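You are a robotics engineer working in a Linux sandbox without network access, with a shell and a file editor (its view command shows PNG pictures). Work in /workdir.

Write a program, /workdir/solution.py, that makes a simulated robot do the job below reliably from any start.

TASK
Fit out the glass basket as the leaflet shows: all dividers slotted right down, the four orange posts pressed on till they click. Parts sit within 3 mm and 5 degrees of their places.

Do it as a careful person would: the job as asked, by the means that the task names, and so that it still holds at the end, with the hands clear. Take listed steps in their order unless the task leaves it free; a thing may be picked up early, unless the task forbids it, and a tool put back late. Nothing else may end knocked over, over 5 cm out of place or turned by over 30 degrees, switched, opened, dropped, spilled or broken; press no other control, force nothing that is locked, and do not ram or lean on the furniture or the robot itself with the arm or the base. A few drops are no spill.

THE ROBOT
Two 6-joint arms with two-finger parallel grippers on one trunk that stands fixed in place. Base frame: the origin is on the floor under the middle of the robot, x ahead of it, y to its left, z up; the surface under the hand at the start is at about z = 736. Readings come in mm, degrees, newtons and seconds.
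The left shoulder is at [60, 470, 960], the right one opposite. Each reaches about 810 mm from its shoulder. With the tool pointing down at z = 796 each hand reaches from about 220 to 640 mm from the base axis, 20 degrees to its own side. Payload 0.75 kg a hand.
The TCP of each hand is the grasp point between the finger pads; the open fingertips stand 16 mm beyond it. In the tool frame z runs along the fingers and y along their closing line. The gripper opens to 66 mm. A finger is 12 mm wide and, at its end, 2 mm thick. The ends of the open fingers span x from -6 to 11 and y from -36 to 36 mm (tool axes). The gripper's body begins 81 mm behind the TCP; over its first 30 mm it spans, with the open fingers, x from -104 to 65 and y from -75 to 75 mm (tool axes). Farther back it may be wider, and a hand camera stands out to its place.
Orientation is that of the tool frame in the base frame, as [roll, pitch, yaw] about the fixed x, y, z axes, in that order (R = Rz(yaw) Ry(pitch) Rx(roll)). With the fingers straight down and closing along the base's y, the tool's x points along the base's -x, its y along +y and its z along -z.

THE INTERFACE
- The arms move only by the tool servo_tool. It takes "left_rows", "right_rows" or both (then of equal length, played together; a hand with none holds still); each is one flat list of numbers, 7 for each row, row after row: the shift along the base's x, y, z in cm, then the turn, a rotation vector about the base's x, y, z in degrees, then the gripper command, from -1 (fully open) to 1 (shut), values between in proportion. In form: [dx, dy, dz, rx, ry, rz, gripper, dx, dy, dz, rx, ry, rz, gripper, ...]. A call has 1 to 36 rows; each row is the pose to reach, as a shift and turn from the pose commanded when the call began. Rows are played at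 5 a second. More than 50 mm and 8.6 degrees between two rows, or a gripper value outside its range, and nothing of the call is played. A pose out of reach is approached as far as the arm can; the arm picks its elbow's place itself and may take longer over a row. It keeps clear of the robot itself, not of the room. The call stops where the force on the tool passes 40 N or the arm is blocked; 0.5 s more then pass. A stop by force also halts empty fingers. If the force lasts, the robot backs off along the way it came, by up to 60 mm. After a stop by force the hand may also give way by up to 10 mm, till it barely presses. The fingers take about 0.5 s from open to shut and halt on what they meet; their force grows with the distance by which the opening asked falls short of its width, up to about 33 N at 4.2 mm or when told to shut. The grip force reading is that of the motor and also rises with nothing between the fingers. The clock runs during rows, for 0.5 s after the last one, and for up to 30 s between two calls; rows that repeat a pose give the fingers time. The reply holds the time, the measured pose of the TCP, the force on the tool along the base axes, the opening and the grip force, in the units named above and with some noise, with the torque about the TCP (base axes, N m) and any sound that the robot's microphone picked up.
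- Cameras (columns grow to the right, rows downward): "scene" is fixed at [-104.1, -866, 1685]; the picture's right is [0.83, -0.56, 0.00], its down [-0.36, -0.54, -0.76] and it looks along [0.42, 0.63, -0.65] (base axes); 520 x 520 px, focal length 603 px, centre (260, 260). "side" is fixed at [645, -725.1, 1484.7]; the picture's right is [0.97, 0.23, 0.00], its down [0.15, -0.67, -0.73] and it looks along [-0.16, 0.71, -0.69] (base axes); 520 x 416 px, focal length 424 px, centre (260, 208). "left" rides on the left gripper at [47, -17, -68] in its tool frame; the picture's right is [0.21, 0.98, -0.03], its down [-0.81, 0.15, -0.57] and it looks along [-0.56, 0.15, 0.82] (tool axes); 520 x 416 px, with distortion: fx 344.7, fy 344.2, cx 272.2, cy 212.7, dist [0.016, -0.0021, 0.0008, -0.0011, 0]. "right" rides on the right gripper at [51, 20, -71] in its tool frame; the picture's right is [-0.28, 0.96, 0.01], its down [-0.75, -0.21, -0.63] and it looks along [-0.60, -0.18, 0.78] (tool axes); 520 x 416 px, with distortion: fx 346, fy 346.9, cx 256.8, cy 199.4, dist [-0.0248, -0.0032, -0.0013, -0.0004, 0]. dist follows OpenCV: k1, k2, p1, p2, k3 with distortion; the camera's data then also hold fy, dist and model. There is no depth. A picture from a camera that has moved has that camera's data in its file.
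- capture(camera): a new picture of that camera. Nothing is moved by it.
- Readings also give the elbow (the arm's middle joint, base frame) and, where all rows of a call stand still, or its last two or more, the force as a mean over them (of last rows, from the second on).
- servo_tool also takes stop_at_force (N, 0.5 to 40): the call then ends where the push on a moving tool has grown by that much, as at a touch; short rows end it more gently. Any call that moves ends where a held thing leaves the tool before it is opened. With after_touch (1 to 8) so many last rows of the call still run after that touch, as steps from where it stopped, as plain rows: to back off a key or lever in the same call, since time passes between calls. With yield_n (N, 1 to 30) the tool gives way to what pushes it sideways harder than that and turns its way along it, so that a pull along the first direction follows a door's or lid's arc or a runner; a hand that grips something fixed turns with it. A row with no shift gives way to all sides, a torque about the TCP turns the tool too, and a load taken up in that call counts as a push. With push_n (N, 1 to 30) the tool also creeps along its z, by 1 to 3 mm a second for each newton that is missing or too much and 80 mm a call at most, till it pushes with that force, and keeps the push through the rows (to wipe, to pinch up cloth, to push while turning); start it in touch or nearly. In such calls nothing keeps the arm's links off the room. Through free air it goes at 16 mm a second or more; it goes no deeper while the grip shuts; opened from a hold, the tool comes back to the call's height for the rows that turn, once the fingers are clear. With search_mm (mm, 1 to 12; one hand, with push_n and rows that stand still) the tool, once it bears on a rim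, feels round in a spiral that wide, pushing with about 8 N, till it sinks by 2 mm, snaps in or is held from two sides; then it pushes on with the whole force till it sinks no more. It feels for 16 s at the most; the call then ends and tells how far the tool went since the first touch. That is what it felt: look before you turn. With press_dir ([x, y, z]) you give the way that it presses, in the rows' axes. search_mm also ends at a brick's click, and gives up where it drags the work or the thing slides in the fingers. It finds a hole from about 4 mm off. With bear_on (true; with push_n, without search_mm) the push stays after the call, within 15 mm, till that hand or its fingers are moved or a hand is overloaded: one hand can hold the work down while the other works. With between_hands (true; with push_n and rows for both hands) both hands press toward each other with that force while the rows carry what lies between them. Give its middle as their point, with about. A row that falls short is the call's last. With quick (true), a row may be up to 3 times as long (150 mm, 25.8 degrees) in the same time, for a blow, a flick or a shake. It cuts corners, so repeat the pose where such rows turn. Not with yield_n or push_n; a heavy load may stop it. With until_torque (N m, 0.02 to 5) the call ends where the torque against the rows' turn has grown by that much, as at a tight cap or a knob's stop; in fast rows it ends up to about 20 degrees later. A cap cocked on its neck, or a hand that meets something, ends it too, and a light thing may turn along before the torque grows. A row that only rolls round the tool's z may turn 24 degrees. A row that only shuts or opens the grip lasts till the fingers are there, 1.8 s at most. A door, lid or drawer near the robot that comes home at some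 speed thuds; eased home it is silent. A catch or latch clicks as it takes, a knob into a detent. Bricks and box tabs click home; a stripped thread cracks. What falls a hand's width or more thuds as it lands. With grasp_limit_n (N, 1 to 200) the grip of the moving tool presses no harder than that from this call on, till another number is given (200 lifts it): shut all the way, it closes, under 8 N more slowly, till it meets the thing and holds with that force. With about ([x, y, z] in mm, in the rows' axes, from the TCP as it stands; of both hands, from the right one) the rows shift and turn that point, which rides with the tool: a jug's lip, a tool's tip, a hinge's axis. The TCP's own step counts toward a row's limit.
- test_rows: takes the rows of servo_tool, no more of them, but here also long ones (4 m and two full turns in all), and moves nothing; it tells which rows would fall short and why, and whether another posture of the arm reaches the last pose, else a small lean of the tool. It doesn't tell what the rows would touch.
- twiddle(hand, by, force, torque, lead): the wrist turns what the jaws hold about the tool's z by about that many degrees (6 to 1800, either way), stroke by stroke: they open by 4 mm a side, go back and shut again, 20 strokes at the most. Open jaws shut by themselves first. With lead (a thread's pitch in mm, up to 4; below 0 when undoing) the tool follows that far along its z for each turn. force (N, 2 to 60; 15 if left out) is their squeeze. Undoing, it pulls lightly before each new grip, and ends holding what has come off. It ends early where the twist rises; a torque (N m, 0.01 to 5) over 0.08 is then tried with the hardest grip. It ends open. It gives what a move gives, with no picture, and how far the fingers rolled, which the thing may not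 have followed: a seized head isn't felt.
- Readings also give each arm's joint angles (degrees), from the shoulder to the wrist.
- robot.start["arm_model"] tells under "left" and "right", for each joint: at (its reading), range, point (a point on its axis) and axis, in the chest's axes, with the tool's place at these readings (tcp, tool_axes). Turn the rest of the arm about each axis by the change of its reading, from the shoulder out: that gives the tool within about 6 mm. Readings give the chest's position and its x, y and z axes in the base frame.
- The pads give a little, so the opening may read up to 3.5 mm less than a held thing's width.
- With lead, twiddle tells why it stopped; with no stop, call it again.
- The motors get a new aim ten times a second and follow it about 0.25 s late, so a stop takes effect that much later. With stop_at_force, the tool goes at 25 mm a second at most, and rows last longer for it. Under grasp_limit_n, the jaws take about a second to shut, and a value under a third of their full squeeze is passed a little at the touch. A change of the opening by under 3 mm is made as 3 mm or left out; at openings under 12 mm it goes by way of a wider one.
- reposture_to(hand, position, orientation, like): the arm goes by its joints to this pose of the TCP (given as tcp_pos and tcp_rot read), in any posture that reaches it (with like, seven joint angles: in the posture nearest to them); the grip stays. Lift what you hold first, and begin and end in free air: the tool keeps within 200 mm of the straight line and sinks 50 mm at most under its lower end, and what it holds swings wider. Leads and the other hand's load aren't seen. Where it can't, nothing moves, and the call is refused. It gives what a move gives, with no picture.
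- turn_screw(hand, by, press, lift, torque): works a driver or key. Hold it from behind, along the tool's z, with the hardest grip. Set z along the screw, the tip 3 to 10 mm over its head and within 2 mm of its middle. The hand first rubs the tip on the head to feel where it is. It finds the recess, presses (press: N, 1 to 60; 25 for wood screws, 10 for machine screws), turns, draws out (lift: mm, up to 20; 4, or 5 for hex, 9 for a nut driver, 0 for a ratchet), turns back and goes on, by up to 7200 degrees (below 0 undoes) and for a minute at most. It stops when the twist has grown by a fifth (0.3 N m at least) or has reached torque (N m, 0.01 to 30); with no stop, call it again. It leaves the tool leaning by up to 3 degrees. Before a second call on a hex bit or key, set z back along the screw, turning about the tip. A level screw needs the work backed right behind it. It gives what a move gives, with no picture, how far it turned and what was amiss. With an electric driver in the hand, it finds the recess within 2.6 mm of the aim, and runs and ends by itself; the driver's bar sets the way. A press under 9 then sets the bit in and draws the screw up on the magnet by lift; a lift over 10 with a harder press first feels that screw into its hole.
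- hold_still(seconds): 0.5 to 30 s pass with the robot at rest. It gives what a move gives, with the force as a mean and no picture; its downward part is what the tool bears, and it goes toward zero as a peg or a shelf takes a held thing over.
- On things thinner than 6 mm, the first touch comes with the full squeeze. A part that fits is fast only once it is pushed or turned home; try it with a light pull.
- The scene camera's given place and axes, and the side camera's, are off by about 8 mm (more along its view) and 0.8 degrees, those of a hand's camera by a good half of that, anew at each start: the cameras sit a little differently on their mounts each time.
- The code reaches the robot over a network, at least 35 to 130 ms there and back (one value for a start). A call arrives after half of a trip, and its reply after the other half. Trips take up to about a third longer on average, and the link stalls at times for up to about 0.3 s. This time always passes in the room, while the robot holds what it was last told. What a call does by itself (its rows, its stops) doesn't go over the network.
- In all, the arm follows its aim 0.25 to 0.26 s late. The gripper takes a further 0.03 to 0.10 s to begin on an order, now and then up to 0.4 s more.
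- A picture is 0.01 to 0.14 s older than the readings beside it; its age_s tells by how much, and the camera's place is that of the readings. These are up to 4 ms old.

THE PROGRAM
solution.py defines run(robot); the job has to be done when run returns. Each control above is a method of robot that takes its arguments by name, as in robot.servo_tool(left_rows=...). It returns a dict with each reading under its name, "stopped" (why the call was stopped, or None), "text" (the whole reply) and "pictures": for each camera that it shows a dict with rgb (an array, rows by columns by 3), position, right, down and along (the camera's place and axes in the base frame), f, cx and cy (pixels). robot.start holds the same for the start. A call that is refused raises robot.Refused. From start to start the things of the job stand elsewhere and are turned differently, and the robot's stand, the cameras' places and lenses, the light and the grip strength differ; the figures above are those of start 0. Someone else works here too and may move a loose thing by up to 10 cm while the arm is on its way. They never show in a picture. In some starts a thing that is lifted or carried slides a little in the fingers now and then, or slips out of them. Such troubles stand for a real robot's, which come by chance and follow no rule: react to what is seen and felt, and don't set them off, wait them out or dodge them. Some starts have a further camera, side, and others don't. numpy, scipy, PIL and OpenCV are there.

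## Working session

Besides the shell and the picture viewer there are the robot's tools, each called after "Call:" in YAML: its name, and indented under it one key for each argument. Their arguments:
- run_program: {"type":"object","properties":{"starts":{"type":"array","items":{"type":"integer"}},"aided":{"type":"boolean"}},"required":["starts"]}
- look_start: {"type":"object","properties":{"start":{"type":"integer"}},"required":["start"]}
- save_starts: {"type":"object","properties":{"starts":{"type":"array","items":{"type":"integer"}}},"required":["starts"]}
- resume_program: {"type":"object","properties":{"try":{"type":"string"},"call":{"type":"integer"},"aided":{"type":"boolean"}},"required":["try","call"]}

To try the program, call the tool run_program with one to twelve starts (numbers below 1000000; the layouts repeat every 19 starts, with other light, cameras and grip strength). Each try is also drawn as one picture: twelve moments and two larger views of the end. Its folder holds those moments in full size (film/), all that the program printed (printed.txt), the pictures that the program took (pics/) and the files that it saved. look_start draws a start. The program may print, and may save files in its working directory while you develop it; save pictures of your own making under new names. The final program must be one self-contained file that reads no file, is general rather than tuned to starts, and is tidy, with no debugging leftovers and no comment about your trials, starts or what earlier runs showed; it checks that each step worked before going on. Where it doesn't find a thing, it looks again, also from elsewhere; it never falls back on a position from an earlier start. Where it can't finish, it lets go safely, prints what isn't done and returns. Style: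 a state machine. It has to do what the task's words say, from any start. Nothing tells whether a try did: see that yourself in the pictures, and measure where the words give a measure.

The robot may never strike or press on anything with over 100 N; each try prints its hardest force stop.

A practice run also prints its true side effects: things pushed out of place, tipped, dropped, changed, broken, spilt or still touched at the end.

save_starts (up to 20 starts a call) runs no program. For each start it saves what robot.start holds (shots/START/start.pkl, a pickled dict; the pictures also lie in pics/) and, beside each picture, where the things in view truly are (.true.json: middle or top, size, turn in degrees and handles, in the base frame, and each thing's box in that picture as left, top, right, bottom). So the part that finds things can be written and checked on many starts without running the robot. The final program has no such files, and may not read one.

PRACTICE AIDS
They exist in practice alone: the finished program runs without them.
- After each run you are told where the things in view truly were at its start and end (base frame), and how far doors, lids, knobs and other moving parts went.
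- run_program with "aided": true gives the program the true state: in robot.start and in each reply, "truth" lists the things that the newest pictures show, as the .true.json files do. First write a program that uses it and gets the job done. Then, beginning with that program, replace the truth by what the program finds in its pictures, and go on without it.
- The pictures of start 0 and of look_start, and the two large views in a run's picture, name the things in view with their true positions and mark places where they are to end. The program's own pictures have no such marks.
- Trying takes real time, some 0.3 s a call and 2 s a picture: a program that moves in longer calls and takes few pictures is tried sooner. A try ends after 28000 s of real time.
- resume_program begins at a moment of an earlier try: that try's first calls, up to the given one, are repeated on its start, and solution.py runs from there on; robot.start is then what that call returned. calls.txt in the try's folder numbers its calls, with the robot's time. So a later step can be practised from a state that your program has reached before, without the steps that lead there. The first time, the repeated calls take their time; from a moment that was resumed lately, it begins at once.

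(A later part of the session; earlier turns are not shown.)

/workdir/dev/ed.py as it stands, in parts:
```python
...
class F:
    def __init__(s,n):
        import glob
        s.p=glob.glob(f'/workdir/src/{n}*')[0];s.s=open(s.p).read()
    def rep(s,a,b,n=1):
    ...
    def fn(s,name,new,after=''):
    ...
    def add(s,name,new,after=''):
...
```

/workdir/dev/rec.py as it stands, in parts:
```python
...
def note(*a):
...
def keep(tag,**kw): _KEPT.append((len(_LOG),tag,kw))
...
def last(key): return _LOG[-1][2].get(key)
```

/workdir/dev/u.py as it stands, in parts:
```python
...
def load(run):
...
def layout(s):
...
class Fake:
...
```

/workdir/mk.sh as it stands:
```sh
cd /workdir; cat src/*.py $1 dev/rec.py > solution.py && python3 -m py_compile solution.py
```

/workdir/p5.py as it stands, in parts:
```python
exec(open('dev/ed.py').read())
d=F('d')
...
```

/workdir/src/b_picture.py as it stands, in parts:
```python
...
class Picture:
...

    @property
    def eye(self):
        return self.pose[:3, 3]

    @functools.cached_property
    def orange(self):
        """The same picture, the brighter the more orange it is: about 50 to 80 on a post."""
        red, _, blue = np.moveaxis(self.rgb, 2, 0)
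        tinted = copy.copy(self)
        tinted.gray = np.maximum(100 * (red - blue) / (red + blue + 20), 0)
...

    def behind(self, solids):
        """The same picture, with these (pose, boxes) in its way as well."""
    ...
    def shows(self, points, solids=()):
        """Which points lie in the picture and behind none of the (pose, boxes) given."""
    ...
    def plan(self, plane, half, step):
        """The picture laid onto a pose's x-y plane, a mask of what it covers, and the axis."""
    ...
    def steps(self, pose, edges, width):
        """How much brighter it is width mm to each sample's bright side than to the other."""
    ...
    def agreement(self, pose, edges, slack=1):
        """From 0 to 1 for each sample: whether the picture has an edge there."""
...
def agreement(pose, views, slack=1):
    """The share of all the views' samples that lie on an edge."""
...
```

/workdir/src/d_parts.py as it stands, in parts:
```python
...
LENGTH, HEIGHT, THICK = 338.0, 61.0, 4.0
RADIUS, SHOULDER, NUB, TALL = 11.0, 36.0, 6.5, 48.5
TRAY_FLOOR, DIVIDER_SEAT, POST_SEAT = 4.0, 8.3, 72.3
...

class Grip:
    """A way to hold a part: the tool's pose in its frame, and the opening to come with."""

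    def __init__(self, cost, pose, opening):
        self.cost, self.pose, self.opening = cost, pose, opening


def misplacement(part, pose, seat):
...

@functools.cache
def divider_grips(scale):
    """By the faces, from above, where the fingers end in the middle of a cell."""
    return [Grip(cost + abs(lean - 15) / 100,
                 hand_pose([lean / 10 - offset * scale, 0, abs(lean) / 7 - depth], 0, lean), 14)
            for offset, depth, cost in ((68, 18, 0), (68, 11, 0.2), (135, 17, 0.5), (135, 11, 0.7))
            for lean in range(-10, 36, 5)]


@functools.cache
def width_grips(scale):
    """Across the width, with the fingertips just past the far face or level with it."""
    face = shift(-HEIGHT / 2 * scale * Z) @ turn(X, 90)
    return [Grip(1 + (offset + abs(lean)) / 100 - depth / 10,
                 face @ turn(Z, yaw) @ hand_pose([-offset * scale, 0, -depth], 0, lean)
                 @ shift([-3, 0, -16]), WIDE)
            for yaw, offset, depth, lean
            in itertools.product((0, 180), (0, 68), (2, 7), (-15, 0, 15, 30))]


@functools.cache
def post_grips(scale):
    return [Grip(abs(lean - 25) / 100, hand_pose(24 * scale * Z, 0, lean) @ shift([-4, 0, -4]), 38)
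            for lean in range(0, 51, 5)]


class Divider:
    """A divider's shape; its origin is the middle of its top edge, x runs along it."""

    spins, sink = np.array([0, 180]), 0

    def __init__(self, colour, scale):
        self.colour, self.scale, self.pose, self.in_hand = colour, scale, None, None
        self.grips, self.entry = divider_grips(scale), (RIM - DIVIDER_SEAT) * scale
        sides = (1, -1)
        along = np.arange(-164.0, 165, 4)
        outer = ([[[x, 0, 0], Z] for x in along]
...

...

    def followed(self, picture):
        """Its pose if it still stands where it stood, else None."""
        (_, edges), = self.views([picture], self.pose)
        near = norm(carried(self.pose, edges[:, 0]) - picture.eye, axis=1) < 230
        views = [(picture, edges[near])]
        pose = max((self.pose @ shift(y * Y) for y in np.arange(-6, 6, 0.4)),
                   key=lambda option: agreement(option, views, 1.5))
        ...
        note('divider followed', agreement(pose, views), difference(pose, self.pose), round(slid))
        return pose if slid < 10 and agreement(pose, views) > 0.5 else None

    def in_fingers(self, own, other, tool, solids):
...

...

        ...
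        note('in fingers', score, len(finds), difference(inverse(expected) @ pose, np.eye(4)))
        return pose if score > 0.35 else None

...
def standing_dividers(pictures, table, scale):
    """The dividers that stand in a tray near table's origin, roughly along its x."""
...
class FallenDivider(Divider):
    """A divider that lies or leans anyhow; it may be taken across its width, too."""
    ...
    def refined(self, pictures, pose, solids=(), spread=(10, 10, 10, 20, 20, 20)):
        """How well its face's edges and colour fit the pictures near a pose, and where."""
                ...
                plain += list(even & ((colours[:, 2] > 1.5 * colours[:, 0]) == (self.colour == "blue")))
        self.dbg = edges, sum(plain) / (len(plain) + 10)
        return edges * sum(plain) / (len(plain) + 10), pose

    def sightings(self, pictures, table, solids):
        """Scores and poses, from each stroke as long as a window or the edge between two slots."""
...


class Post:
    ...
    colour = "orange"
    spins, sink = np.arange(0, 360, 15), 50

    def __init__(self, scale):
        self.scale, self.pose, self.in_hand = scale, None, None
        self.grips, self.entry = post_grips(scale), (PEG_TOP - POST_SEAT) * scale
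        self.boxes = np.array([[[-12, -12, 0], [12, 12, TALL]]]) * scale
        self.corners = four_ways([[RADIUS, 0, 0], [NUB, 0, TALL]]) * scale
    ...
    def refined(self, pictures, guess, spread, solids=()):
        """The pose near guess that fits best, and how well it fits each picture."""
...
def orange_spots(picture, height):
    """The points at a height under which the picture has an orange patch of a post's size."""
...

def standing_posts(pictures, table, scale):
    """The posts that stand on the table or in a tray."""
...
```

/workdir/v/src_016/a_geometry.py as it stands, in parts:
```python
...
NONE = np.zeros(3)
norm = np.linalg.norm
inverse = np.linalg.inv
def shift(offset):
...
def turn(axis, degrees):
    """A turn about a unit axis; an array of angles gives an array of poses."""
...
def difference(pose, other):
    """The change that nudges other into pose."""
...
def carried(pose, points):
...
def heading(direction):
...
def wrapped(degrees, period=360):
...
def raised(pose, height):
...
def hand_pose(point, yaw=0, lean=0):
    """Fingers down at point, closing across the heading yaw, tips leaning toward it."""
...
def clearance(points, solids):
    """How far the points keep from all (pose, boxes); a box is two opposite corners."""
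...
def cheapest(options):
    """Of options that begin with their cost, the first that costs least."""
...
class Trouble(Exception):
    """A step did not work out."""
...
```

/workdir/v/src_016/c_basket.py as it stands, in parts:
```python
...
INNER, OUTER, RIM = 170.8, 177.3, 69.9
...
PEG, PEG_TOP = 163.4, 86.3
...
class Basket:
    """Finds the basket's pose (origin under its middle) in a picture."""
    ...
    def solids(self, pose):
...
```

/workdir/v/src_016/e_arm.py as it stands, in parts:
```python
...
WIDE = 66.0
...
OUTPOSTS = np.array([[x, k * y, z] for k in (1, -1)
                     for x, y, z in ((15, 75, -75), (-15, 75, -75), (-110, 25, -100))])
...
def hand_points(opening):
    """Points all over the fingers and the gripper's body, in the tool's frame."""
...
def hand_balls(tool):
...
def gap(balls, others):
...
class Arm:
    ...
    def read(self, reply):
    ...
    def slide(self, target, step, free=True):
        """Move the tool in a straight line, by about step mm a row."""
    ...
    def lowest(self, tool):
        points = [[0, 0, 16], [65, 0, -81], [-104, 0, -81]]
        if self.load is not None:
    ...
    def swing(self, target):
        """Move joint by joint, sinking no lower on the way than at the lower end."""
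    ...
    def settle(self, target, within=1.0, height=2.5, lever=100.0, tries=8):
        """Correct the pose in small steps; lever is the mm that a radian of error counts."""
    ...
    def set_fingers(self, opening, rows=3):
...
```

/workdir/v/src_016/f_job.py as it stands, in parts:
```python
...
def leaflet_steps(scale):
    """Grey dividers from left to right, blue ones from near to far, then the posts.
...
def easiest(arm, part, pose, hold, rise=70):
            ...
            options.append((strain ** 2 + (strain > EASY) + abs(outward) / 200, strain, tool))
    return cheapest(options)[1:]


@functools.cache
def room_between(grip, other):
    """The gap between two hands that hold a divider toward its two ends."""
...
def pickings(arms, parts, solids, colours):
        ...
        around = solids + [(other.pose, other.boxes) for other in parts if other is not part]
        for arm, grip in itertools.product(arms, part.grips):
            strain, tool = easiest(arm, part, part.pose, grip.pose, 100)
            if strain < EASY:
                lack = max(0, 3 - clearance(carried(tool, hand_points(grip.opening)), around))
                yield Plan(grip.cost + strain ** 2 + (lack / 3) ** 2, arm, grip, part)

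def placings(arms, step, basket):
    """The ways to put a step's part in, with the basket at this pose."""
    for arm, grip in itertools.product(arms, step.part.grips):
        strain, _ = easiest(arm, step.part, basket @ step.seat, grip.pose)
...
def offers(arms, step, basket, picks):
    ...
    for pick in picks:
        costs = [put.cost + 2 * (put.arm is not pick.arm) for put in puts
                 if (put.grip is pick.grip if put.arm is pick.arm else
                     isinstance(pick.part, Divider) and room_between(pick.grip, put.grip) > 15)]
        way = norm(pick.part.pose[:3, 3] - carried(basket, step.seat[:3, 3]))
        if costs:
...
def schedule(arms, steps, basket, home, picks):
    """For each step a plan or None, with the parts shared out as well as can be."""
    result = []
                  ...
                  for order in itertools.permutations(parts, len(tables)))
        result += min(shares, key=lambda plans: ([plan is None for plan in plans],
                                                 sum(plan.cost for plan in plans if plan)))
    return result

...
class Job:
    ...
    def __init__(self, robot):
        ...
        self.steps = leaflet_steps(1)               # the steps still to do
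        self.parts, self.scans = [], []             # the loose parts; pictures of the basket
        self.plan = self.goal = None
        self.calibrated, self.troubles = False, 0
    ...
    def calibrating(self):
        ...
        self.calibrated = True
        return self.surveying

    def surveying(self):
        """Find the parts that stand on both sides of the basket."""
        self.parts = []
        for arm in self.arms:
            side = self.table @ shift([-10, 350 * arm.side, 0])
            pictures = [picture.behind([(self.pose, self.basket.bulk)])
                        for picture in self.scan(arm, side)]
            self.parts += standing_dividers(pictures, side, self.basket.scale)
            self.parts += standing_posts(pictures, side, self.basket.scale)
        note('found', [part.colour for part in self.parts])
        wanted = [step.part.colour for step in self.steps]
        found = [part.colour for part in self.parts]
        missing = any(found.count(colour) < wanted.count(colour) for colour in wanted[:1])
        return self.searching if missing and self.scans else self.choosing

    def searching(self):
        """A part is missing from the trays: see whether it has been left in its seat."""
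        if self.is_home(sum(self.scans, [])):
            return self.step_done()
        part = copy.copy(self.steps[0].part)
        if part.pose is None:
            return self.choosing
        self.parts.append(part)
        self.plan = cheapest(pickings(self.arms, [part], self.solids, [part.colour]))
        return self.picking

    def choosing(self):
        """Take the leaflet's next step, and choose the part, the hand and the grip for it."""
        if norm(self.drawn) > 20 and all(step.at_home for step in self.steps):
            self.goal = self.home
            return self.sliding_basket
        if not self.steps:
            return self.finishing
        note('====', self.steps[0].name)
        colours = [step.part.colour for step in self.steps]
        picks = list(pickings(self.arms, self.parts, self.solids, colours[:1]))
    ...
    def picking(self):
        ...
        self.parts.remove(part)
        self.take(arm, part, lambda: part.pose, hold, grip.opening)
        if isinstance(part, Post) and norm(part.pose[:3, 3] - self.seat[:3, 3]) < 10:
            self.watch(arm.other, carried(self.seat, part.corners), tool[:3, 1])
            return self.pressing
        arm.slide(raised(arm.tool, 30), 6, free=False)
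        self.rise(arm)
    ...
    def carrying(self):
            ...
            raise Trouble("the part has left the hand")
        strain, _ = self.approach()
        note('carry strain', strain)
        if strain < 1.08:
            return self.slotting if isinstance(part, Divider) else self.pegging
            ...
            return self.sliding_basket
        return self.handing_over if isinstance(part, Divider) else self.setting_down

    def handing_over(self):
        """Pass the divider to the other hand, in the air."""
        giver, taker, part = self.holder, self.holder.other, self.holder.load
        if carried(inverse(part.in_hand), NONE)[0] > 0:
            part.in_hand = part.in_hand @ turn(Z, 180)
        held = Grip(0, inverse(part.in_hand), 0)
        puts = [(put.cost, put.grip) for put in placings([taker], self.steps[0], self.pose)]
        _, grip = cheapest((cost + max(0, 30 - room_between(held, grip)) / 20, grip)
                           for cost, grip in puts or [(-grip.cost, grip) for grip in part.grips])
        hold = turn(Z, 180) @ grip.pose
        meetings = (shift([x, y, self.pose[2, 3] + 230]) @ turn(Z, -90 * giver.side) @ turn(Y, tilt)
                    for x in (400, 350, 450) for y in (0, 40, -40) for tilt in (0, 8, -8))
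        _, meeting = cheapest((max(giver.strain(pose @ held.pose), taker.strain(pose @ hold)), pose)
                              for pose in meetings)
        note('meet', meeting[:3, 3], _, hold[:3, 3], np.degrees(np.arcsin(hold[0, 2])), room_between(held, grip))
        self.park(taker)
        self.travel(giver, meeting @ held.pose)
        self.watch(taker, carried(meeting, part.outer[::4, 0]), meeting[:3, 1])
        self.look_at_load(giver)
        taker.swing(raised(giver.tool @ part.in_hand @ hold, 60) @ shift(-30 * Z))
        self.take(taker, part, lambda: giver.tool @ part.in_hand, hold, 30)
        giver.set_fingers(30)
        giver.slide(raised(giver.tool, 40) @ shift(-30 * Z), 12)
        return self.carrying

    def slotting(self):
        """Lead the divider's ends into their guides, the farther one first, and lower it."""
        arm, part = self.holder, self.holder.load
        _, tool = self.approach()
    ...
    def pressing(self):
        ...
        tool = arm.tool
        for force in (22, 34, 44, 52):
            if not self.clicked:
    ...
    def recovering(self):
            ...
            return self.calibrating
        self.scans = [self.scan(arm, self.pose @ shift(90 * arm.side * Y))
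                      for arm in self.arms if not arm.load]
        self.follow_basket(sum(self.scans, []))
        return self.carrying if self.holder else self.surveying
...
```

```bash
cd /workdir && cat > p6.py <<'E'
exec(open('dev/ed.py').read())
a=F('a')
a.add('raised','''
def backed(tool, distance):
    """A hand's pose drawn back as steeply as can be without a shift along its closing line."""
    way = Z - tool[2, 1] * tool[:3, 1]
    return shift(distance * way / norm(way)) @ tool
''')
d=F('d')
d.fn('Grip','''
class Grip:
    """A way to hold a part: the tool's pose in its frame, and the opening before and after."""

    def __init__(self, cost, pose, opening, width):
        self.cost, self.pose, self.opening, self.width = cost, pose, opening, width
''')
d.fn('divider_grips','''
@functools.cache
def face_grips(scale):
    """By a divider's faces, from above, where the fingers end in the middle of a cell."""
    return [Grip(cost + abs(lean - 15) / 100,
                 hand_pose([lean / 10 - offset * scale, 0, abs(lean) / 7 - depth], 0, lean),
                 14, THICK * scale)
            for offset, depth, cost in ((68, 18, 0), (68, 11, 0.2), (135, 17, 0.5), (135, 11, 0.7))
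            for lean in range(-10, 36, 5)]
''')
d.rep('divider_grips(scale)','face_grips(scale)')
d.rep('''                 @ shift([-3, 0, -16]), WIDE)''','''                 @ shift([-3, 0, -16]), WIDE, HEIGHT * scale)''')
d.rep('"""Across the width, with','"""Across a divider\'s width, with')
d.fn('post_grips','''
@functools.cache
def post_grips(scale):
    """Deep in the fingers; or by their tips and at a slant, as a lying post needs it."""
    ways = ([(abs(lean - 25) / 100, lean, 4) for lean in range(0, 51, 5)]
            + [(2, lean, 9) for lean in (-50, -42, 50, 56, 62)])
    return [Grip(cost, hand_pose(24 * scale * Z, 0, lean) @ shift([-4, 0, -depth]),
                 38, 2 * RADIUS * scale) for cost, lean, depth in ways]
''')
d.rep("spins, sink = np.array([0, 180]), 0","spins, sink, fallen = np.array([0, 180]), 0, False")
d.rep("spins, sink = np.arange(0, 360, 15), 50","spins, sink, fallen = np.arange(0, 360, 15), 50, False")
d.rep('''too."""

    def __init__''','''too."""

    fallen = True

    def __init__''')
d.rep("        self.dbg = edges, sum(plain) / (len(plain) + 10)\n","")
d.add('sightings','''
    def followed(self, picture):
        score, pose = self.refined([picture], self.pose, spread=(0.1, 0.1, 0.1, 1, 1, 1))
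        note('fallen followed', score, difference(pose, self.pose))
        return pose if score > 0.3 else None
''')
d.add('standing_posts','''
class FallenPost(Post):
    """A post that lies on its side, its x pointing down."""

    spins, sink, fallen = np.array([0, 180]), 0, True

    def sightings(self, pictures, table, solids):
        """Scores and poses, from each orange patch that is not one of the solids."""
        for picture, yaw in itertools.product(pictures, range(0, 360, 45)):
            for spot in orange_spots(picture, table[2, 3] + 15):
                if picture.shows(spot[None], solids)[0]:
                    guess = shift(spot) @ turn(Z, yaw) @ turn(Y, 90) @ shift(-21 * Z)
                    pose, scores = self.refined(pictures, guess, (40, 2, 1e-3, 5, 20, 20), solids)
                    yield np.mean(sorted(scores)[-2:]) ** 3, pose

    def followed(self, picture):
        pose, (score,) = self.refined([picture], self.pose, (5, 1e-3, 1e-3, 0.1, 10, 1))
        note('fallen followed', score, difference(pose, self.pose))
        return pose if score > 0.6 else None


def fallen_part(like, scans, table, solids):
    """The fallen part of this kind that one of the scans shows best; or None."""
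    part = FallenPost(like.scale) if isinstance(like, Post) else FallenDivider(like.colour, like.scale)
    finds = [find for pictures in scans for find in part.sightings(pictures, table, solids)]
    score, part.pose = max(finds, key=lambda find: find[0], default=(0, None))
    if score: note('fallen', score, carried(part.pose, part.corners).mean(0) - table[2, 3] * Z, part.pose[2, :3], heading(part.pose[:3, 2]))
    keep('fallen', pose=part.pose, colour=part.colour)
    return part if score > 0.55 else None
''')
e=F('e')
e.rep("points = [[0, 0, 16], [65, 0, -81], [-104, 0, -81]]","points = [[0, 0, 16], [65, 0, -81], *OUTPOSTS]")
f=F('f')
f.rep("    return cheapest(options)[1:]\n","    return cheapest(options)[1:] if options else (np.inf, pose @ hold)\n")
f.fn('room_between','''
@functools.cache
def room_between(grip, other):
    """The gap between two hands that hold a divider together."""
    return max(gap(hand_balls(grip.pose), hand_balls(spin @ other.pose))
               for spin in turn(Z, Divider.spins))


def passes(pick, put):
    """How often a part has to change hands to get from the one grip to the other."""
    if put.arm is pick.arm:
        return 0 if put.grip is pick.grip else 2
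    return 1 if room_between(pick.grip, put.grip) > 15 else 3


def meeting_place(giver, held, hold, height):
    """The strain and a divider's pose at which both hands, each from its side, have these holds."""
    _, y, z = -(held + hold)[:3, 2]
    roll = turn(X, heading([z, y]))
    wrists = [carried(roll @ tool, -giver.chain.hand * Z) for tool in (held, hold)]
    bearing = turn(Z, 90 * giver.side - heading(wrists[0] - wrists[1])) @ roll
    poses = (shift([x, y, height]) @ turn(X, tilt) @ bearing
             for x in (400, 350, 450) for y in (0, 40, -40) for tilt in (0, 8, -8))
    return cheapest((max(giver.strain(pose @ held), giver.other.strain(pose @ hold)), pose)
                    for pose in poses)
''')
f.rep('''                lack = max(0, 3 - clearance(carried(tool, hand_points(grip.opening)), around))
''','''                lack = sum(max(0, 3 - clearance(carried(backed(tool, distance),
                                                        hand_points(grip.opening)), around))
                           for distance in (0, 12, 24))
''')
f.rep('''        costs = [put.cost + 2 * (put.arm is not pick.arm) for put in puts
                 if (put.grip is pick.grip if put.arm is pick.arm else
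                     isinstance(pick.part, Divider) and room_between(pick.grip, put.grip) > 15)]
''','''        costs = [put.cost + 2 * passes(pick, put) for put in puts
                 if isinstance(pick.part, Divider) or not passes(pick, put)]
''')
f.rep('''        result += min(shares, key=lambda plans: ([plan is None for plan in plans],
''','''        result += min(shares, key=lambda plans: ([plan is None for plan in plans],
                                                 [plan.part.fallen for plan in plans if plan],
''')
f.rep('''with the parts shared out as well as can be."""''','''with the parts shared out at least cost, fallen ones last."""''')
f.fn('take','''
    def take(self, arm, part, pose, hold, width):
        """Come down on a part, which is at pose(), and shut the fingers on it."""
        tool = pose() @ hold
        arm.slide(backed(tool, 46), 8)
        arm.settle(backed(tool, 46), 2)
        if part.fallen:
            arm.slide(backed(tool, 16), 10)
            arm.settle(backed(tool, 16))
        arm.slide(tool, 10, free=not part.fallen)
        if not part.fallen:
            arm.settle(tool, 1.2, tries=3)
        note('at part', difference(arm.tool, tool))
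        miss = carried(inverse(arm.tool) @ pose(), hold[:3, 3])
        arm.set_fingers(0, 4)
        note('shut', arm.opening, difference(arm.tool, tool))
        if not arm.holds or abs(arm.opening - width) > 5:
            raise Trouble("the fingers missed the part")
        arm.load, arm.other.load = copy.copy(self.steps[0].part), None
        arm.load.pose, arm.load.in_hand = part.pose, shift(miss * [1, 0, 1]) @ inverse(hold)
''')
f.rep('''        self.take(arm, part, lambda: part.pose, hold, grip.opening)
''','''        arm.asked = grip.opening
        self.take(arm, part, lambda: part.pose, hold, grip.width)
''')
f.rep("arm.slide(raised(arm.tool, 30), 6, free=False)","arm.slide(backed(arm.tool, 30), 6, free=False)")
f.rep('''        strain, _ = self.approach()
        note('carry strain', strain)
        if strain < 1.08:''','''        strain, tool = self.approach()
        note('carry strain', strain)
        if strain < 1.08 and abs(tool[2, 1]) < 0.5:''')
f.fn('handing_over','''
    def handing_over(self):
        """Pass the divider to the other hand, in the air."""
        giver, taker, part = self.holder, self.holder.other, self.holder.load
        held = inverse(part.in_hand)
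        grips = ([(put.cost, put.grip) for put in placings([taker], self.steps[0], self.pose)]
                 or [(grip.cost + grip.pose[0, 3] / 50, grip) for grip in part.grips])
        options = []
        for spin in turn(Z, part.spins):
            holds = ((cost, spin @ grip.pose) for cost, grip in grips)
            cost, hold = cheapest(
                (cost + max(0, 30 - gap(hand_balls(held), hand_balls(hold))) / 20, hold)
                for cost, hold in holds)
            strain, meeting = meeting_place(giver, held, hold, self.pose[2, 3] + 230)
            options.append((cost + strain ** 4, meeting, hold))
        _, meeting, hold = cheapest(options)
        note('meet', meeting[:3, 3], _, hold[:3, 3], np.degrees(np.arcsin(hold[0, 2])), gap(hand_balls(held), hand_balls(hold)), giver.strain(meeting @ held), taker.strain(meeting @ hold))
        self.park(taker)
        self.travel(giver, meeting @ held)
        self.watch(taker, carried(meeting, part.outer[::4, 0]), meeting[:3, 1])
        self.look_at_load(giver)
        taker.swing(backed(giver.tool @ part.in_hand @ hold, 60) @ shift(-30 * Z))
        taker.asked = 30
        self.take(taker, part, lambda: giver.tool @ part.in_hand, hold, part.size[1])
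        giver.set_fingers(min(giver.opening + 27, WIDE))
        giver.slide(backed(giver.tool, 40) @ shift(-30 * Z), 12)
        return self.carrying
''')
f.fn('surveying','''
    def surveying(self):
        """Find the parts that stand on both sides of the basket."""
        self.parts, self.tray_scans = [], []
        for arm in self.arms:
            side = self.table @ shift([-10, 350 * arm.side, 0])
            self.tray_scans.append(self.scan(arm, side))
            pictures = [picture.behind([(self.pose, self.basket.bulk)])
                        for picture in self.tray_scans[-1]]
            self.parts += standing_dividers(pictures, side, self.basket.scale)
            self.parts += standing_posts(pictures, side, self.basket.scale)
        note('found', [part.colour for part in self.parts])
        keep('survey', parts=[(p.colour, p.pose) for p in self.parts], basket=self.pose, contents=list(self.basket.contents))
        wanted = [step.part.colour for step in self.steps]
        found = [part.colour for part in self.parts]
        missing = any(found.count(colour) < wanted.count(colour) for colour in wanted[:1])
        return self.searching if missing and self.basket_scans else self.choosing
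''')
f.fn('searching','''
    def searching(self):
        """A part is missing from the trays: see whether it is at its seat, or has fallen."""
        if self.is_home(sum(self.basket_scans, [])):
            return self.step_done()
        part = copy.copy(self.steps[0].part)
        if part.pose is None:
            part = fallen_part(part, self.basket_scans + self.tray_scans, self.pose,
                               self.solids + [(other.pose, other.boxes) for other in self.parts])
            if part is None:
                return self.choosing
        self.parts.append(part)
        over_basket = [(self.pose, self.basket.bulk * [0.97, 0.97, 2])]
        if clearance(carried(part.pose, [NONE, *part.corners]), over_basket) > 0:
            return self.choosing
        self.plan = cheapest(pickings(self.arms, [part], self.solids, [part.colour]))
        return self.picking
''')
f.rep('''        self.parts, self.scans = [], []             # the loose parts; pictures of the basket
''','''        self.parts = []                             # the loose parts
        self.basket_scans, self.tray_scans = [], []
''')
f.rep('''        self.scans = [self.scan(arm, self.pose @ shift(90 * arm.side * Y))
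                      for arm in self.arms if not arm.load]
        self.follow_basket(sum(self.scans, []))''','''        self.basket_scans = [self.scan(arm, self.pose @ shift(90 * arm.side * Y))
                             for arm in self.arms if not arm.load]
        self.follow_basket(sum(self.basket_scans, []))''')
f.rep("for force in (22, 34, 44, 52):","for force in (22, 34, 46, 58, 70):")
d.rep("return pose if slid < 10 and agreement(pose, views) > 0.5 else None","return pose if slid < 15 and agreement(pose, views) > 0.4 else None")
d.rep("return pose if score > 0.35 else None","return pose if score > 0.3 else None")
E
python3 p6.py && sh mk.sh && (python3 t11.py 0 1 2 3 4 5 6 7 8 > /tmp/a.txt & python3 t11.py 9 10 11 12 13 14 15 16 17 18 > /tmp/b.txt; wait; cat /tmp/a.txt /tmp/b.txt)
```

```text
 0  l10 l15 r25 r15 <65> r15 r15 l15 l*35 l35 r40 <0> l25 r25 11s
 1  l15 l15 l*15 r15 l15 r10 r35 r35 <20> l62 r30 l25 r25 10s
 2  l0 l5 l35H l35H r15 r15 r25 r15H l25 r50 l25 r25 4s
 3  l15 l15 l*15 l20H <55> r10 r15 r35 r*35 l45 r40 <0> l25 r25 11s
 4  l5 l10 r15 r10 r10 r15 l5 l35 l25 r35 l25 r25 4s
 5  l0 l0 l5 l35 r15(3) r25 r15H r15H l25 l50 r50 r25 4s
 6  l0 l0 l5 l*25 r10 r15 r35 r5H l25 r45 l20 r25 4s
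 7  l5 l10 l15 l35H r10 r10 r20 r5H l25 r40 l25 r25 4s
 8  l0 l0 l5 l35 r25 r35 r*35 r15H l35 r45 l25 r25 4s
 9  l0 l0 l0 l0 r20 r35 r*35 r30H l25 r50 l15 r25 4s
10  l15 l15 l20 l20H <35> r10 r15 r35 r*35 l45 r40 <0> l25 r25 11s
11  l0 l5 l*35 l35H r10 r10 r*35 r5H l30 r50 l25 r25 4s
12  l5 l5 l35 l35H r15 r15 r15H r15H l25 r50 l25 r25 4s
13  l20 l*35 r5 r5 l25 r10 r5 l20H <20> l62 r25 l25 r25 9s
14  l5 l10 r15 r10 r5 l5 r35 l*35 l40 r35 l25 r25 4s
15  l0 l0 l0 l35 r25 r15H r15H r15H <45> l25 r62 <0> l25 r25 10s
16  l15 l35 r15 r15 r10 r15 l35 l*35 l40 r50 l25 r25 4s
17  l5^(2) l10 l*35 l35H r10 r10 r10 r*15 l30 r35 l25 r25 4s
18  l5(2) l10 l*30 l35H r10 r10 r15 r10H l25 r40 l25 r25 4s
```

```bash
cd /workdir && cat > p7.py <<'E'
exec(open('dev/ed.py').read())
d=F('d')
d.fn('post_grips','''
@functools.cache
def post_grips(scale, leans=range(0, 51, 5), outward=4):
    """Across a post, so far out from the TCP."""
    return [Grip(abs(lean - 25) / 100, hand_pose(24 * scale * Z, 0, lean) @ shift([-4, 0, -outward]),
                 38, 2 * RADIUS * scale) for lean in leans]


def slanting_grips(scale):
    """Those that can both take up a lying post and set it on its peg."""
    return post_grips(scale, (-56, -49, -42, 50, 57, 64), 9)
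''')
d.rep('''        self.grips, self.entry = face_grips(scale), (RIM - DIVIDER_SEAT) * scale
''','''        self.picks = self.puts = face_grips(scale)
        self.entry = (RIM - DIVIDER_SEAT) * scale
''')
d.rep('''        self.grips, self.entry = post_grips(scale), (PEG_TOP - POST_SEAT) * scale
''','''        self.picks = slanting_grips(scale) if self.fallen else post_grips(scale)
        self.puts = post_grips(scale) + slanting_grips(scale)
        self.entry = (PEG_TOP - POST_SEAT) * scale
''')
d.rep('''    def __init__(self, colour, scale):
        super().__init__(colour, scale)
        self.grips = self.grips + width_grips(scale)

''','')
d.rep('''        self.picks = self.puts = face_grips(scale)
''','''        self.puts = face_grips(scale)
        self.picks = self.puts + width_grips(scale) if self.fallen else self.puts
''')
f=F('f')
f.rep("itertools.product(arms, part.grips)","itertools.product(arms, part.picks)").rep("step.part.grips","step.part.puts").rep("in part.grips","in part.puts")
f.rep('''        wanted = [step.part.colour for step in self.steps]
        found = [part.colour for part in self.parts]
        missing = any(found.count(colour) < wanted.count(colour) for colour in wanted[:1])
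        return self.searching if missing and self.basket_scans else self.choosing
''','''        return self.searching if self.missing and self.basket_scans else self.choosing
''')
f.rep('''    @property
    def clicked(self):''','''    @property
    def missing(self):
        """Whether too few parts of the kind that is due have been found."""
        wanted = [step.part.colour for step in self.steps]
        found = [part.colour for part in self.parts]
        return any(found.count(colour) < wanted.count(colour) for colour in wanted[:1])

    @property
    def clicked(self):''')
f.rep('''        note('====', self.steps[0].name)
''','''        if self.missing and not self.troubles:
            raise Trouble("a part is missing")
        note('====', self.steps[0].name)
''')
E
python3 p7.py && sh mk.sh && cat > t25.py <<'E'
exec(open('dev/u.py').read())
note=lambda *a:0;tot=[]
for s in range(0,19,2):
    T=layout(s);b=[t for t in T if 'basket' in t['name']][0];k=b['size'][0]/354.6;z=b['foot_top_z'][0]
    J=Job(Fake(s));J.pose=J.table=shift([*b['centre'][:2],z])@turn(Z,wrapped(b['yaw'],90));J.basket=Basket(k);J.steps=leaflet_steps(k)
    out=f'{s:2d} '
    for t in T:
        if 'post' not in t['name']: continue
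        step=J.steps[10 if t['centre'][1]>b['centre'][1] else 11];o=''
        for yaw in range(0,360,30):
            p=FallenPost(k);p.pose=shift([*t['centre'][:2],z+4+11*k])@turn(Z,yaw)@turn(Y,90)@shift(-24*Z)
            picks=list(pickings(J.arms,[p],J.solids,['orange']));O=offers(J.arms,step,J.pose,picks)
            o+='.' if not picks else 'x' if not O else 'c' if min(q.cost for q in picks if q.grip is O[p].grip)>3 else '+' if O[p].grip.pose[0,2]>0 else '-'
        out+=f" {t['centre'][0]:.0f},{t['centre'][1]:4.0f} {o}";tot+=o
    print(out)
print(collections.Counter(tot))
E
python3 t25.py
```

```text
 0  398, 347 ++++-.--++++ 437,-303 +++++--.-+++ 717,-294 ......--.... 636, 408 ...+--.-+...
 2  288, 332 ++++...-++++ 468,-348 +++++-..-+++ 545, 350 .+++--.-+++. 703,-299 ......--....
 4  305, 367 ++++...-++++ 344,-309 +++-++-.-+++ 542, 344 .+++--.-+-+. 602,-282 ....+--.-+..
 6  275, 448 +++++...++++ 349,-292 ++++++-.-+++ 542, 470 +++++-.-++++ 605,-254 .....--.-+..
 8  317, 401 ++++....++++ 356,-230 ++++++-.--++ 547, 426 .++++-.-++++ 588,-246 ....+--.-+..
10  456, 395 ++++--.-++++ 386,-331 +++++--.-+++ 707, 337 .....---.... 644,-330 ....+----...
12  311, 328 ++++...-++++ 444,-340 +++++--.-+++ 558, 377 ..++--.-+-+. 666,-276 .....----...
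14  345, 382 ++++-..-++++ 354,-314 ++++++-.-+++ 565, 362 ..++--.-++.. 591,-341 ...++-.--+..
16  282, 293 +++-..--++++ 385,-406 +++++-.--+++ 514, 332 ++++-.--++++ 645,-326 .....----...
18  327, 315 ++++...+++++ 415,-370 +++++-..-+++ 576, 334 ..++-..-+-.. 680,-321 .....----...
Counter({'+': 221, '.': 157, '-': 102})
```

```bash
cd /workdir && cat > dev/drop2.py <<'E'

# ---- development: drop parts on purpose and let the job recover; skip a step that fails ----
_rng=np.random.default_rng()
_send=Arm.send;_J={};_SHARE=0.6
print=lambda *a:0
def _dropping(self,aims):
    J=_J.get('j')
    if self.load is not None and self.asked==0 and _J.get('left') is not None:
        if _J['left']>0: _J['left']-=1
        else:
            _J['left']=None;n=max(1,int(round(len(aims)*_J['share'])))
            _send(self,aims[:n]);self.asked=min(66,self.opening+10);_send(self,[self.aim]*3)
            _send(self,[raised(self.aim,15),raised(self.aim,30)]);self.asked=0;_send(self,[self.aim]*3)
            note('DROPPED',self.load.colour,(self.tool@self.load.in_hand)[:3,3]-(30+J.pose[2,3])*Z)
            raise Trouble('on purpose')
    _send(self,aims)
Arm.send=_dropping
_picking=Job.picking
def picking(self):
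    _J['j']=self;_J['left']=None
    if _J.get('step') is not self.steps[0] and not any(p.fallen for p in self.parts) and not self.missing and _rng.random()<_SHARE:
        _J['left'],_J['share']=(1,_rng.uniform(.1,1)) if _rng.random()<.8 else (2,_rng.uniform(.2,1))
    _J['step']=self.steps[0]
    return _picking(self)
Job.picking=picking
_after=Job.after_trouble
def after_trouble(self):
    if self.troubles>=4 and not self.holder and self.steps:
        note('SKIP',self.steps.pop(0).name);self.troubles=0
    return _after(self)
Job.after_trouble=after_trouble
E
sh mk.sh && timeout 550 python3 -u smoke.py 016_start102 2>&1 | tail -8; sh mk.sh dev/drop2.py
```

```text
(no output)
```

```bash
cd /workdir && tail -3 /tmp/notes.txt
```

```text
[392] basket [ 0.01 -0.25 -0.26]
[392] seated 0.96 -0.24 [0.96 0.96] [ 0.33 -0.04]
[396] real 38.39 cpu 44.07
```

Call:
run_program:
  starts: [7,14,12,16]
  aided: true

```text
start 7: the program ran to its end; ended at 1498 s after 914 calls; force stops 2, the hardest at 57 N; side effects: glassrack high2 was dropped, not set down; picture: runs/017_start7/film.png
truly, at the start (base frame, mm): beige glass basket middle [455.0, 26.0, 786.0], turned -85.0 degrees; grey divider middle [456.0, 423.0, 778.0], turned -175.0 degrees; blue divider middle [459.0, -231.0, 778.0], turned -171.0 degrees; grey divider middle [461.0, 369.0, 778.0], turned -175.0 degrees; blue divider middle [467.0, -284.0, 778.0], turned -171.0 degrees; grey divider middle [465.0, 315.0, 778.0], turned -175.0 degrees; blue divider middle [475.0, -337.0, 778.0], turned -171.0 degrees; grey divider middle [470.0, 261.0, 778.0], turned -175.0 degrees; blue divider middle [483.0, -391.0, 778.0], turned -171.0 degrees; orange stacking post middle [338.0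, 332.0, 772.0], turned 68.0 degrees; orange stacking post middle [348.0, -329.0, 772.0], turned 23.0 degrees; orange stacking post middle [587.0, 352.0, 772.0], turned 131.0 degrees; orange stacking post middle [589.0, -292.0, 772.0], turned -98.0 degrees; black drain tray middle [471.0, -311.0, 756.0], turned -81.0 degrees; black drain tray middle [463.0, 342.0, 756.0], turned -85.0 degrees; new white cartridge middle [577.0, -495.0, 780.0], turned -86.0 degrees
truly, at the end (base frame, mm): beige glass basket middle [456.0, 59.0, 786.0], turned -87.0 degrees; grey divider middle [450.0, 159.0, 782.0], turned -177.0 degrees; blue divider middle [556.0, 64.0, 782.0], turned -87.0 degrees; grey divider middle [454.0, 92.0, 782.0], turned -177.0 degrees; blue divider middle [422.0, 57.0, 782.0], turned -87.0 degrees; grey divider middle [461.0, -41.0, 782.0], turned 3.0 degrees; blue divider middle [356.0, 53.0, 782.0], turned -87.0 degrees; grey divider middle [457.0, 26.0, 782.0], turned -177.0 degrees; blue divider middle [490.0, 61.0, 782.0], turned -87.0 degrees; orange stacking post middle [287.0, 211.0, 839.0], turned 157.0 degrees; orange stacking post middle [303.0, -110.0, 839.0], turned 70.0 degrees; orange stacking post middle [608.0, 228.0, 839.0], turned 149.0 degrees; orange stacking post middle [625.0, -93.0, 839.0], turned -111.0 degrees; black drain tray middle [464.0, 354.0, 756.0], turned -87.0 degrees; black drain tray middle [498.0, -237.0, 756.0], turned -85.0 degrees; new white cartridge middle [577.0, -495.0, 780.0], turned -86.0 degrees

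start 14: the program ran to its end; ended at 2317 s after 1395 calls; force stops 6, the hardest at 49 N; side effects: glassrack high2 was dropped, not set down; picture: runs/017_start14/film.png
truly, at the start (base frame, mm): beige glass basket middle [485.0, 3.0, 773.0], turned -91.0 degrees; grey divider middle [480.0, -265.0, 765.0], turned 174.0 degrees; blue divider middle [471.0, 448.0, 765.0], turned 175.0 degrees; grey divider middle [466.0, 397.0, 765.0], turned 175.0 degrees; blue divider middle [457.0, 294.0, 765.0], turned 175.0 degrees; grey divider middle [462.0, 346.0, 765.0], turned 175.0 degrees; blue divider middle [469.0, -353.0, 765.0], turned 174.0 degrees; grey divider middle [475.0, -302.0, 765.0], turned 173.0 degrees; blue divider middle [467.0, -421.0, 765.0], turned 178.0 degrees; orange stacking post middle [345.0, 382.0, 759.0], turned -163.0 degrees; orange stacking post middle [354.0, -314.0, 759.0], turned 131.0 degrees; orange stacking post middle [565.0, 362.0, 759.0], turned -19.0 degrees; orange stacking post middle [591.0, -341.0, 759.0], turned 154.0 degrees; black drain tray middle [464.0, 371.0, 744.0], turned -95.0 degrees; black drain tray middle [472.0, -328.0, 744.0], turned -96.0 degrees
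truly, at the end (base frame, mm): beige glass basket middle [481.0, -1.0, 773.0], turned -91.0 degrees; grey divider middle [489.0, -306.0, 755.0], turned 179.0 degrees; blue divider middle [385.0, -1.0, 769.0], turned 89.0 degrees; grey divider middle [463.0, 381.0, 750.0], turned 175.0 degrees; blue divider middle [577.0, -3.0, 769.0], turned 89.0 degrees; grey divider middle [512.0, 210.0, 734.0], turned -178.0 degrees; blue divider middle [483.0, -400.0, 750.0], turned 179.0 degrees; grey divider middle [491.0, -331.0, 765.0], turned 179.0 degrees; blue divider middle [488.0, -441.0, 755.0], turned 179.0 degrees; orange stacking post middle [328.0, 289.0, 753.0], turned -91.0 degrees; orange stacking post middle [325.0, -153.0, 823.0], turned 148.0 degrees; orange stacking post middle [636.0, 151.0, 823.0], turned -66.0 degrees; orange stacking post middle [633.0, -156.0, 823.0], turned 116.0 degrees; black drain tray middle [465.0, 375.0, 744.0], turned -95.0 degrees; black drain tray middle [485.0, -355.0, 744.0], turned -91.0 degrees; new white cartridge middle [554.0, -522.0, 769.0], turned -90.0 degrees

start 12: the program ran to its end; ended at 1476 s after 910 calls; force stops 0; side effects: none; picture: runs/017_start12/film.png
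truly, at the start (base frame, mm): beige glass basket middle [463.0, 25.0, 777.0], turned -76.0 degrees; grey divider middle [423.0, 418.0, 769.0], turned -169.0 degrees; blue divider middle [536.0, -245.0, 769.0], turned -163.0 degrees; grey divider middle [429.0, 379.0, 769.0], turned -169.0 degrees; blue divider middle [548.0, -281.0, 769.0], turned -165.0 degrees; grey divider middle [440.0, 326.0, 769.0], turned -169.0 degrees; blue divider middle [563.0, -333.0, 769.0], turned -165.0 degrees; grey divider middle [449.0, 288.0, 769.0], turned -165.0 degrees; blue divider middle [585.0, -396.0, 769.0], turned -166.0 degrees; orange stacking post middle [311.0, 328.0, 763.0], turned 3.0 degrees; orange stacking post middle [444.0, -340.0, 763.0], turned -107.0 degrees; orange stacking post middle [558.0, 377.0, 763.0], turned -27.0 degrees; orange stacking post middle [666.0, -276.0, 763.0], turned 180.0 degrees; black drain tray middle [434.0, 352.0, 747.0], turned -79.0 degrees; black drain tray middle [556.0, -307.0, 747.0], turned -75.0 degrees
truly, at the end (base frame, mm): beige glass basket middle [462.0, 25.0, 777.0], turned -76.0 degrees; grey divider middle [437.0, 123.0, 773.0], turned -166.0 degrees; blue divider middle [363.0, 0.0, 773.0], turned -76.0 degrees; grey divider middle [470.0, -8.0, 773.0], turned -166.0 degrees; blue divider middle [429.0, 16.0, 773.0], turned -76.0 degrees; grey divider middle [486.0, -73.0, 773.0], turned 14.0 degrees; blue divider middle [495.0, 33.0, 773.0], turned -76.0 degrees; grey divider middle [454.0, 58.0, 773.0], turned -166.0 degrees; blue divider middle [561.0, 49.0, 773.0], turned 104.0 degrees; orange stacking post middle [266.0, 143.0, 830.0], turned -48.0 degrees; orange stacking post middle [658.0,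 -93.0, 830.0], turned -153.0 degrees; orange stacking post middle [580.0, 221.0, 830.0], turned -17.0 degrees; orange stacking post middle [684.0, -198.0, 750.0], turned -161.0 degrees; black drain tray middle [435.0, 352.0, 747.0], turned -79.0 degrees; black drain tray middle [555.0, -305.0, 747.0], turned -75.0 degrees; new white cartridge middle [647.0, -475.0, 771.0], turned -79.0 degrees

start 16: the program ran to its end; ended at 1407 s after 817 calls; force stops 0; side effects: none; picture: runs/017_start16/film.png
truly, at the start (base frame, mm): beige glass basket middle [523.0, -12.0, 789.0], turned -82.0 degrees; grey divider middle [520.0, -337.0, 781.0], turned 17.0 degrees; blue divider middle [380.0, 391.0, 781.0], turned -171.0 degrees; grey divider middle [388.0, 338.0, 781.0], turned -171.0 degrees; blue divider middle [501.0, -273.0, 781.0], turned 19.0 degrees; grey divider middle [397.0, 286.0, 781.0], turned -171.0 degrees; blue divider middle [535.0, -388.0, 781.0], turned -163.0 degrees; grey divider middle [551.0, -439.0, 781.0], turned -163.0 degrees; blue divider middle [406.0, 246.0, 781.0], turned -172.0 degrees; orange stacking post middle [282.0, 293.0, 775.0], turned -70.0 degrees; orange stacking post middle [385.0, -406.0, 775.0], turned 136.0 degrees; orange stacking post middle [514.0, 332.0, 775.0], turned -32.0 degrees; orange stacking post middle [645.0, -326.0, 775.0], turned 53.0 degrees; black drain tray middle [527.0, -362.0, 759.0], turned -73.0 degrees; black drain tray middle [393.0, 312.0, 759.0], turned -81.0 degrees; new white cartridge middle [657.0, -501.0, 784.0], turned -77.0 degrees
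truly, at the end (base frame, mm): beige glass basket middle [539.0, 12.0, 789.0], turned -85.0 degrees; grey divider middle [541.0, -22.0, 785.0], turned 5.0 degrees; blue divider middle [380.0, 398.0, 781.0], turned -172.0 degrees; grey divider middle [531.0, 110.0, 785.0], turned -175.0 degrees; blue divider middle [440.0, 4.0, 803.0], turned 95.0 degrees; grey divider middle [482.0, 209.0, 762.0], turned -175.0 degrees; blue divider middle [535.0, -388.0, 781.0], turned -163.0 degrees; grey divider middle [549.0, -113.0, 779.0], turned 5.0 degrees; blue divider middle [403.0, 272.0, 766.0], turned -172.0 degrees; orange stacking post middle [276.0, 347.0, 775.0], turned -57.0 degrees; orange stacking post middle [385.0, -406.0, 775.0], turned 136.0 degrees; orange stacking post middle [514.0, 335.0, 775.0], turned -33.0 degrees; orange stacking post middle [645.0, -326.0, 775.0], turned 53.0 degrees; black drain tray middle [393.0, 318.0, 759.0], turned -82.0 degrees; black drain tray middle [527.0, -362.0, 759.0], turned -73.0 degrees; new white cartridge middle [657.0, -501.0, 784.0], turned -77.0 degrees
```

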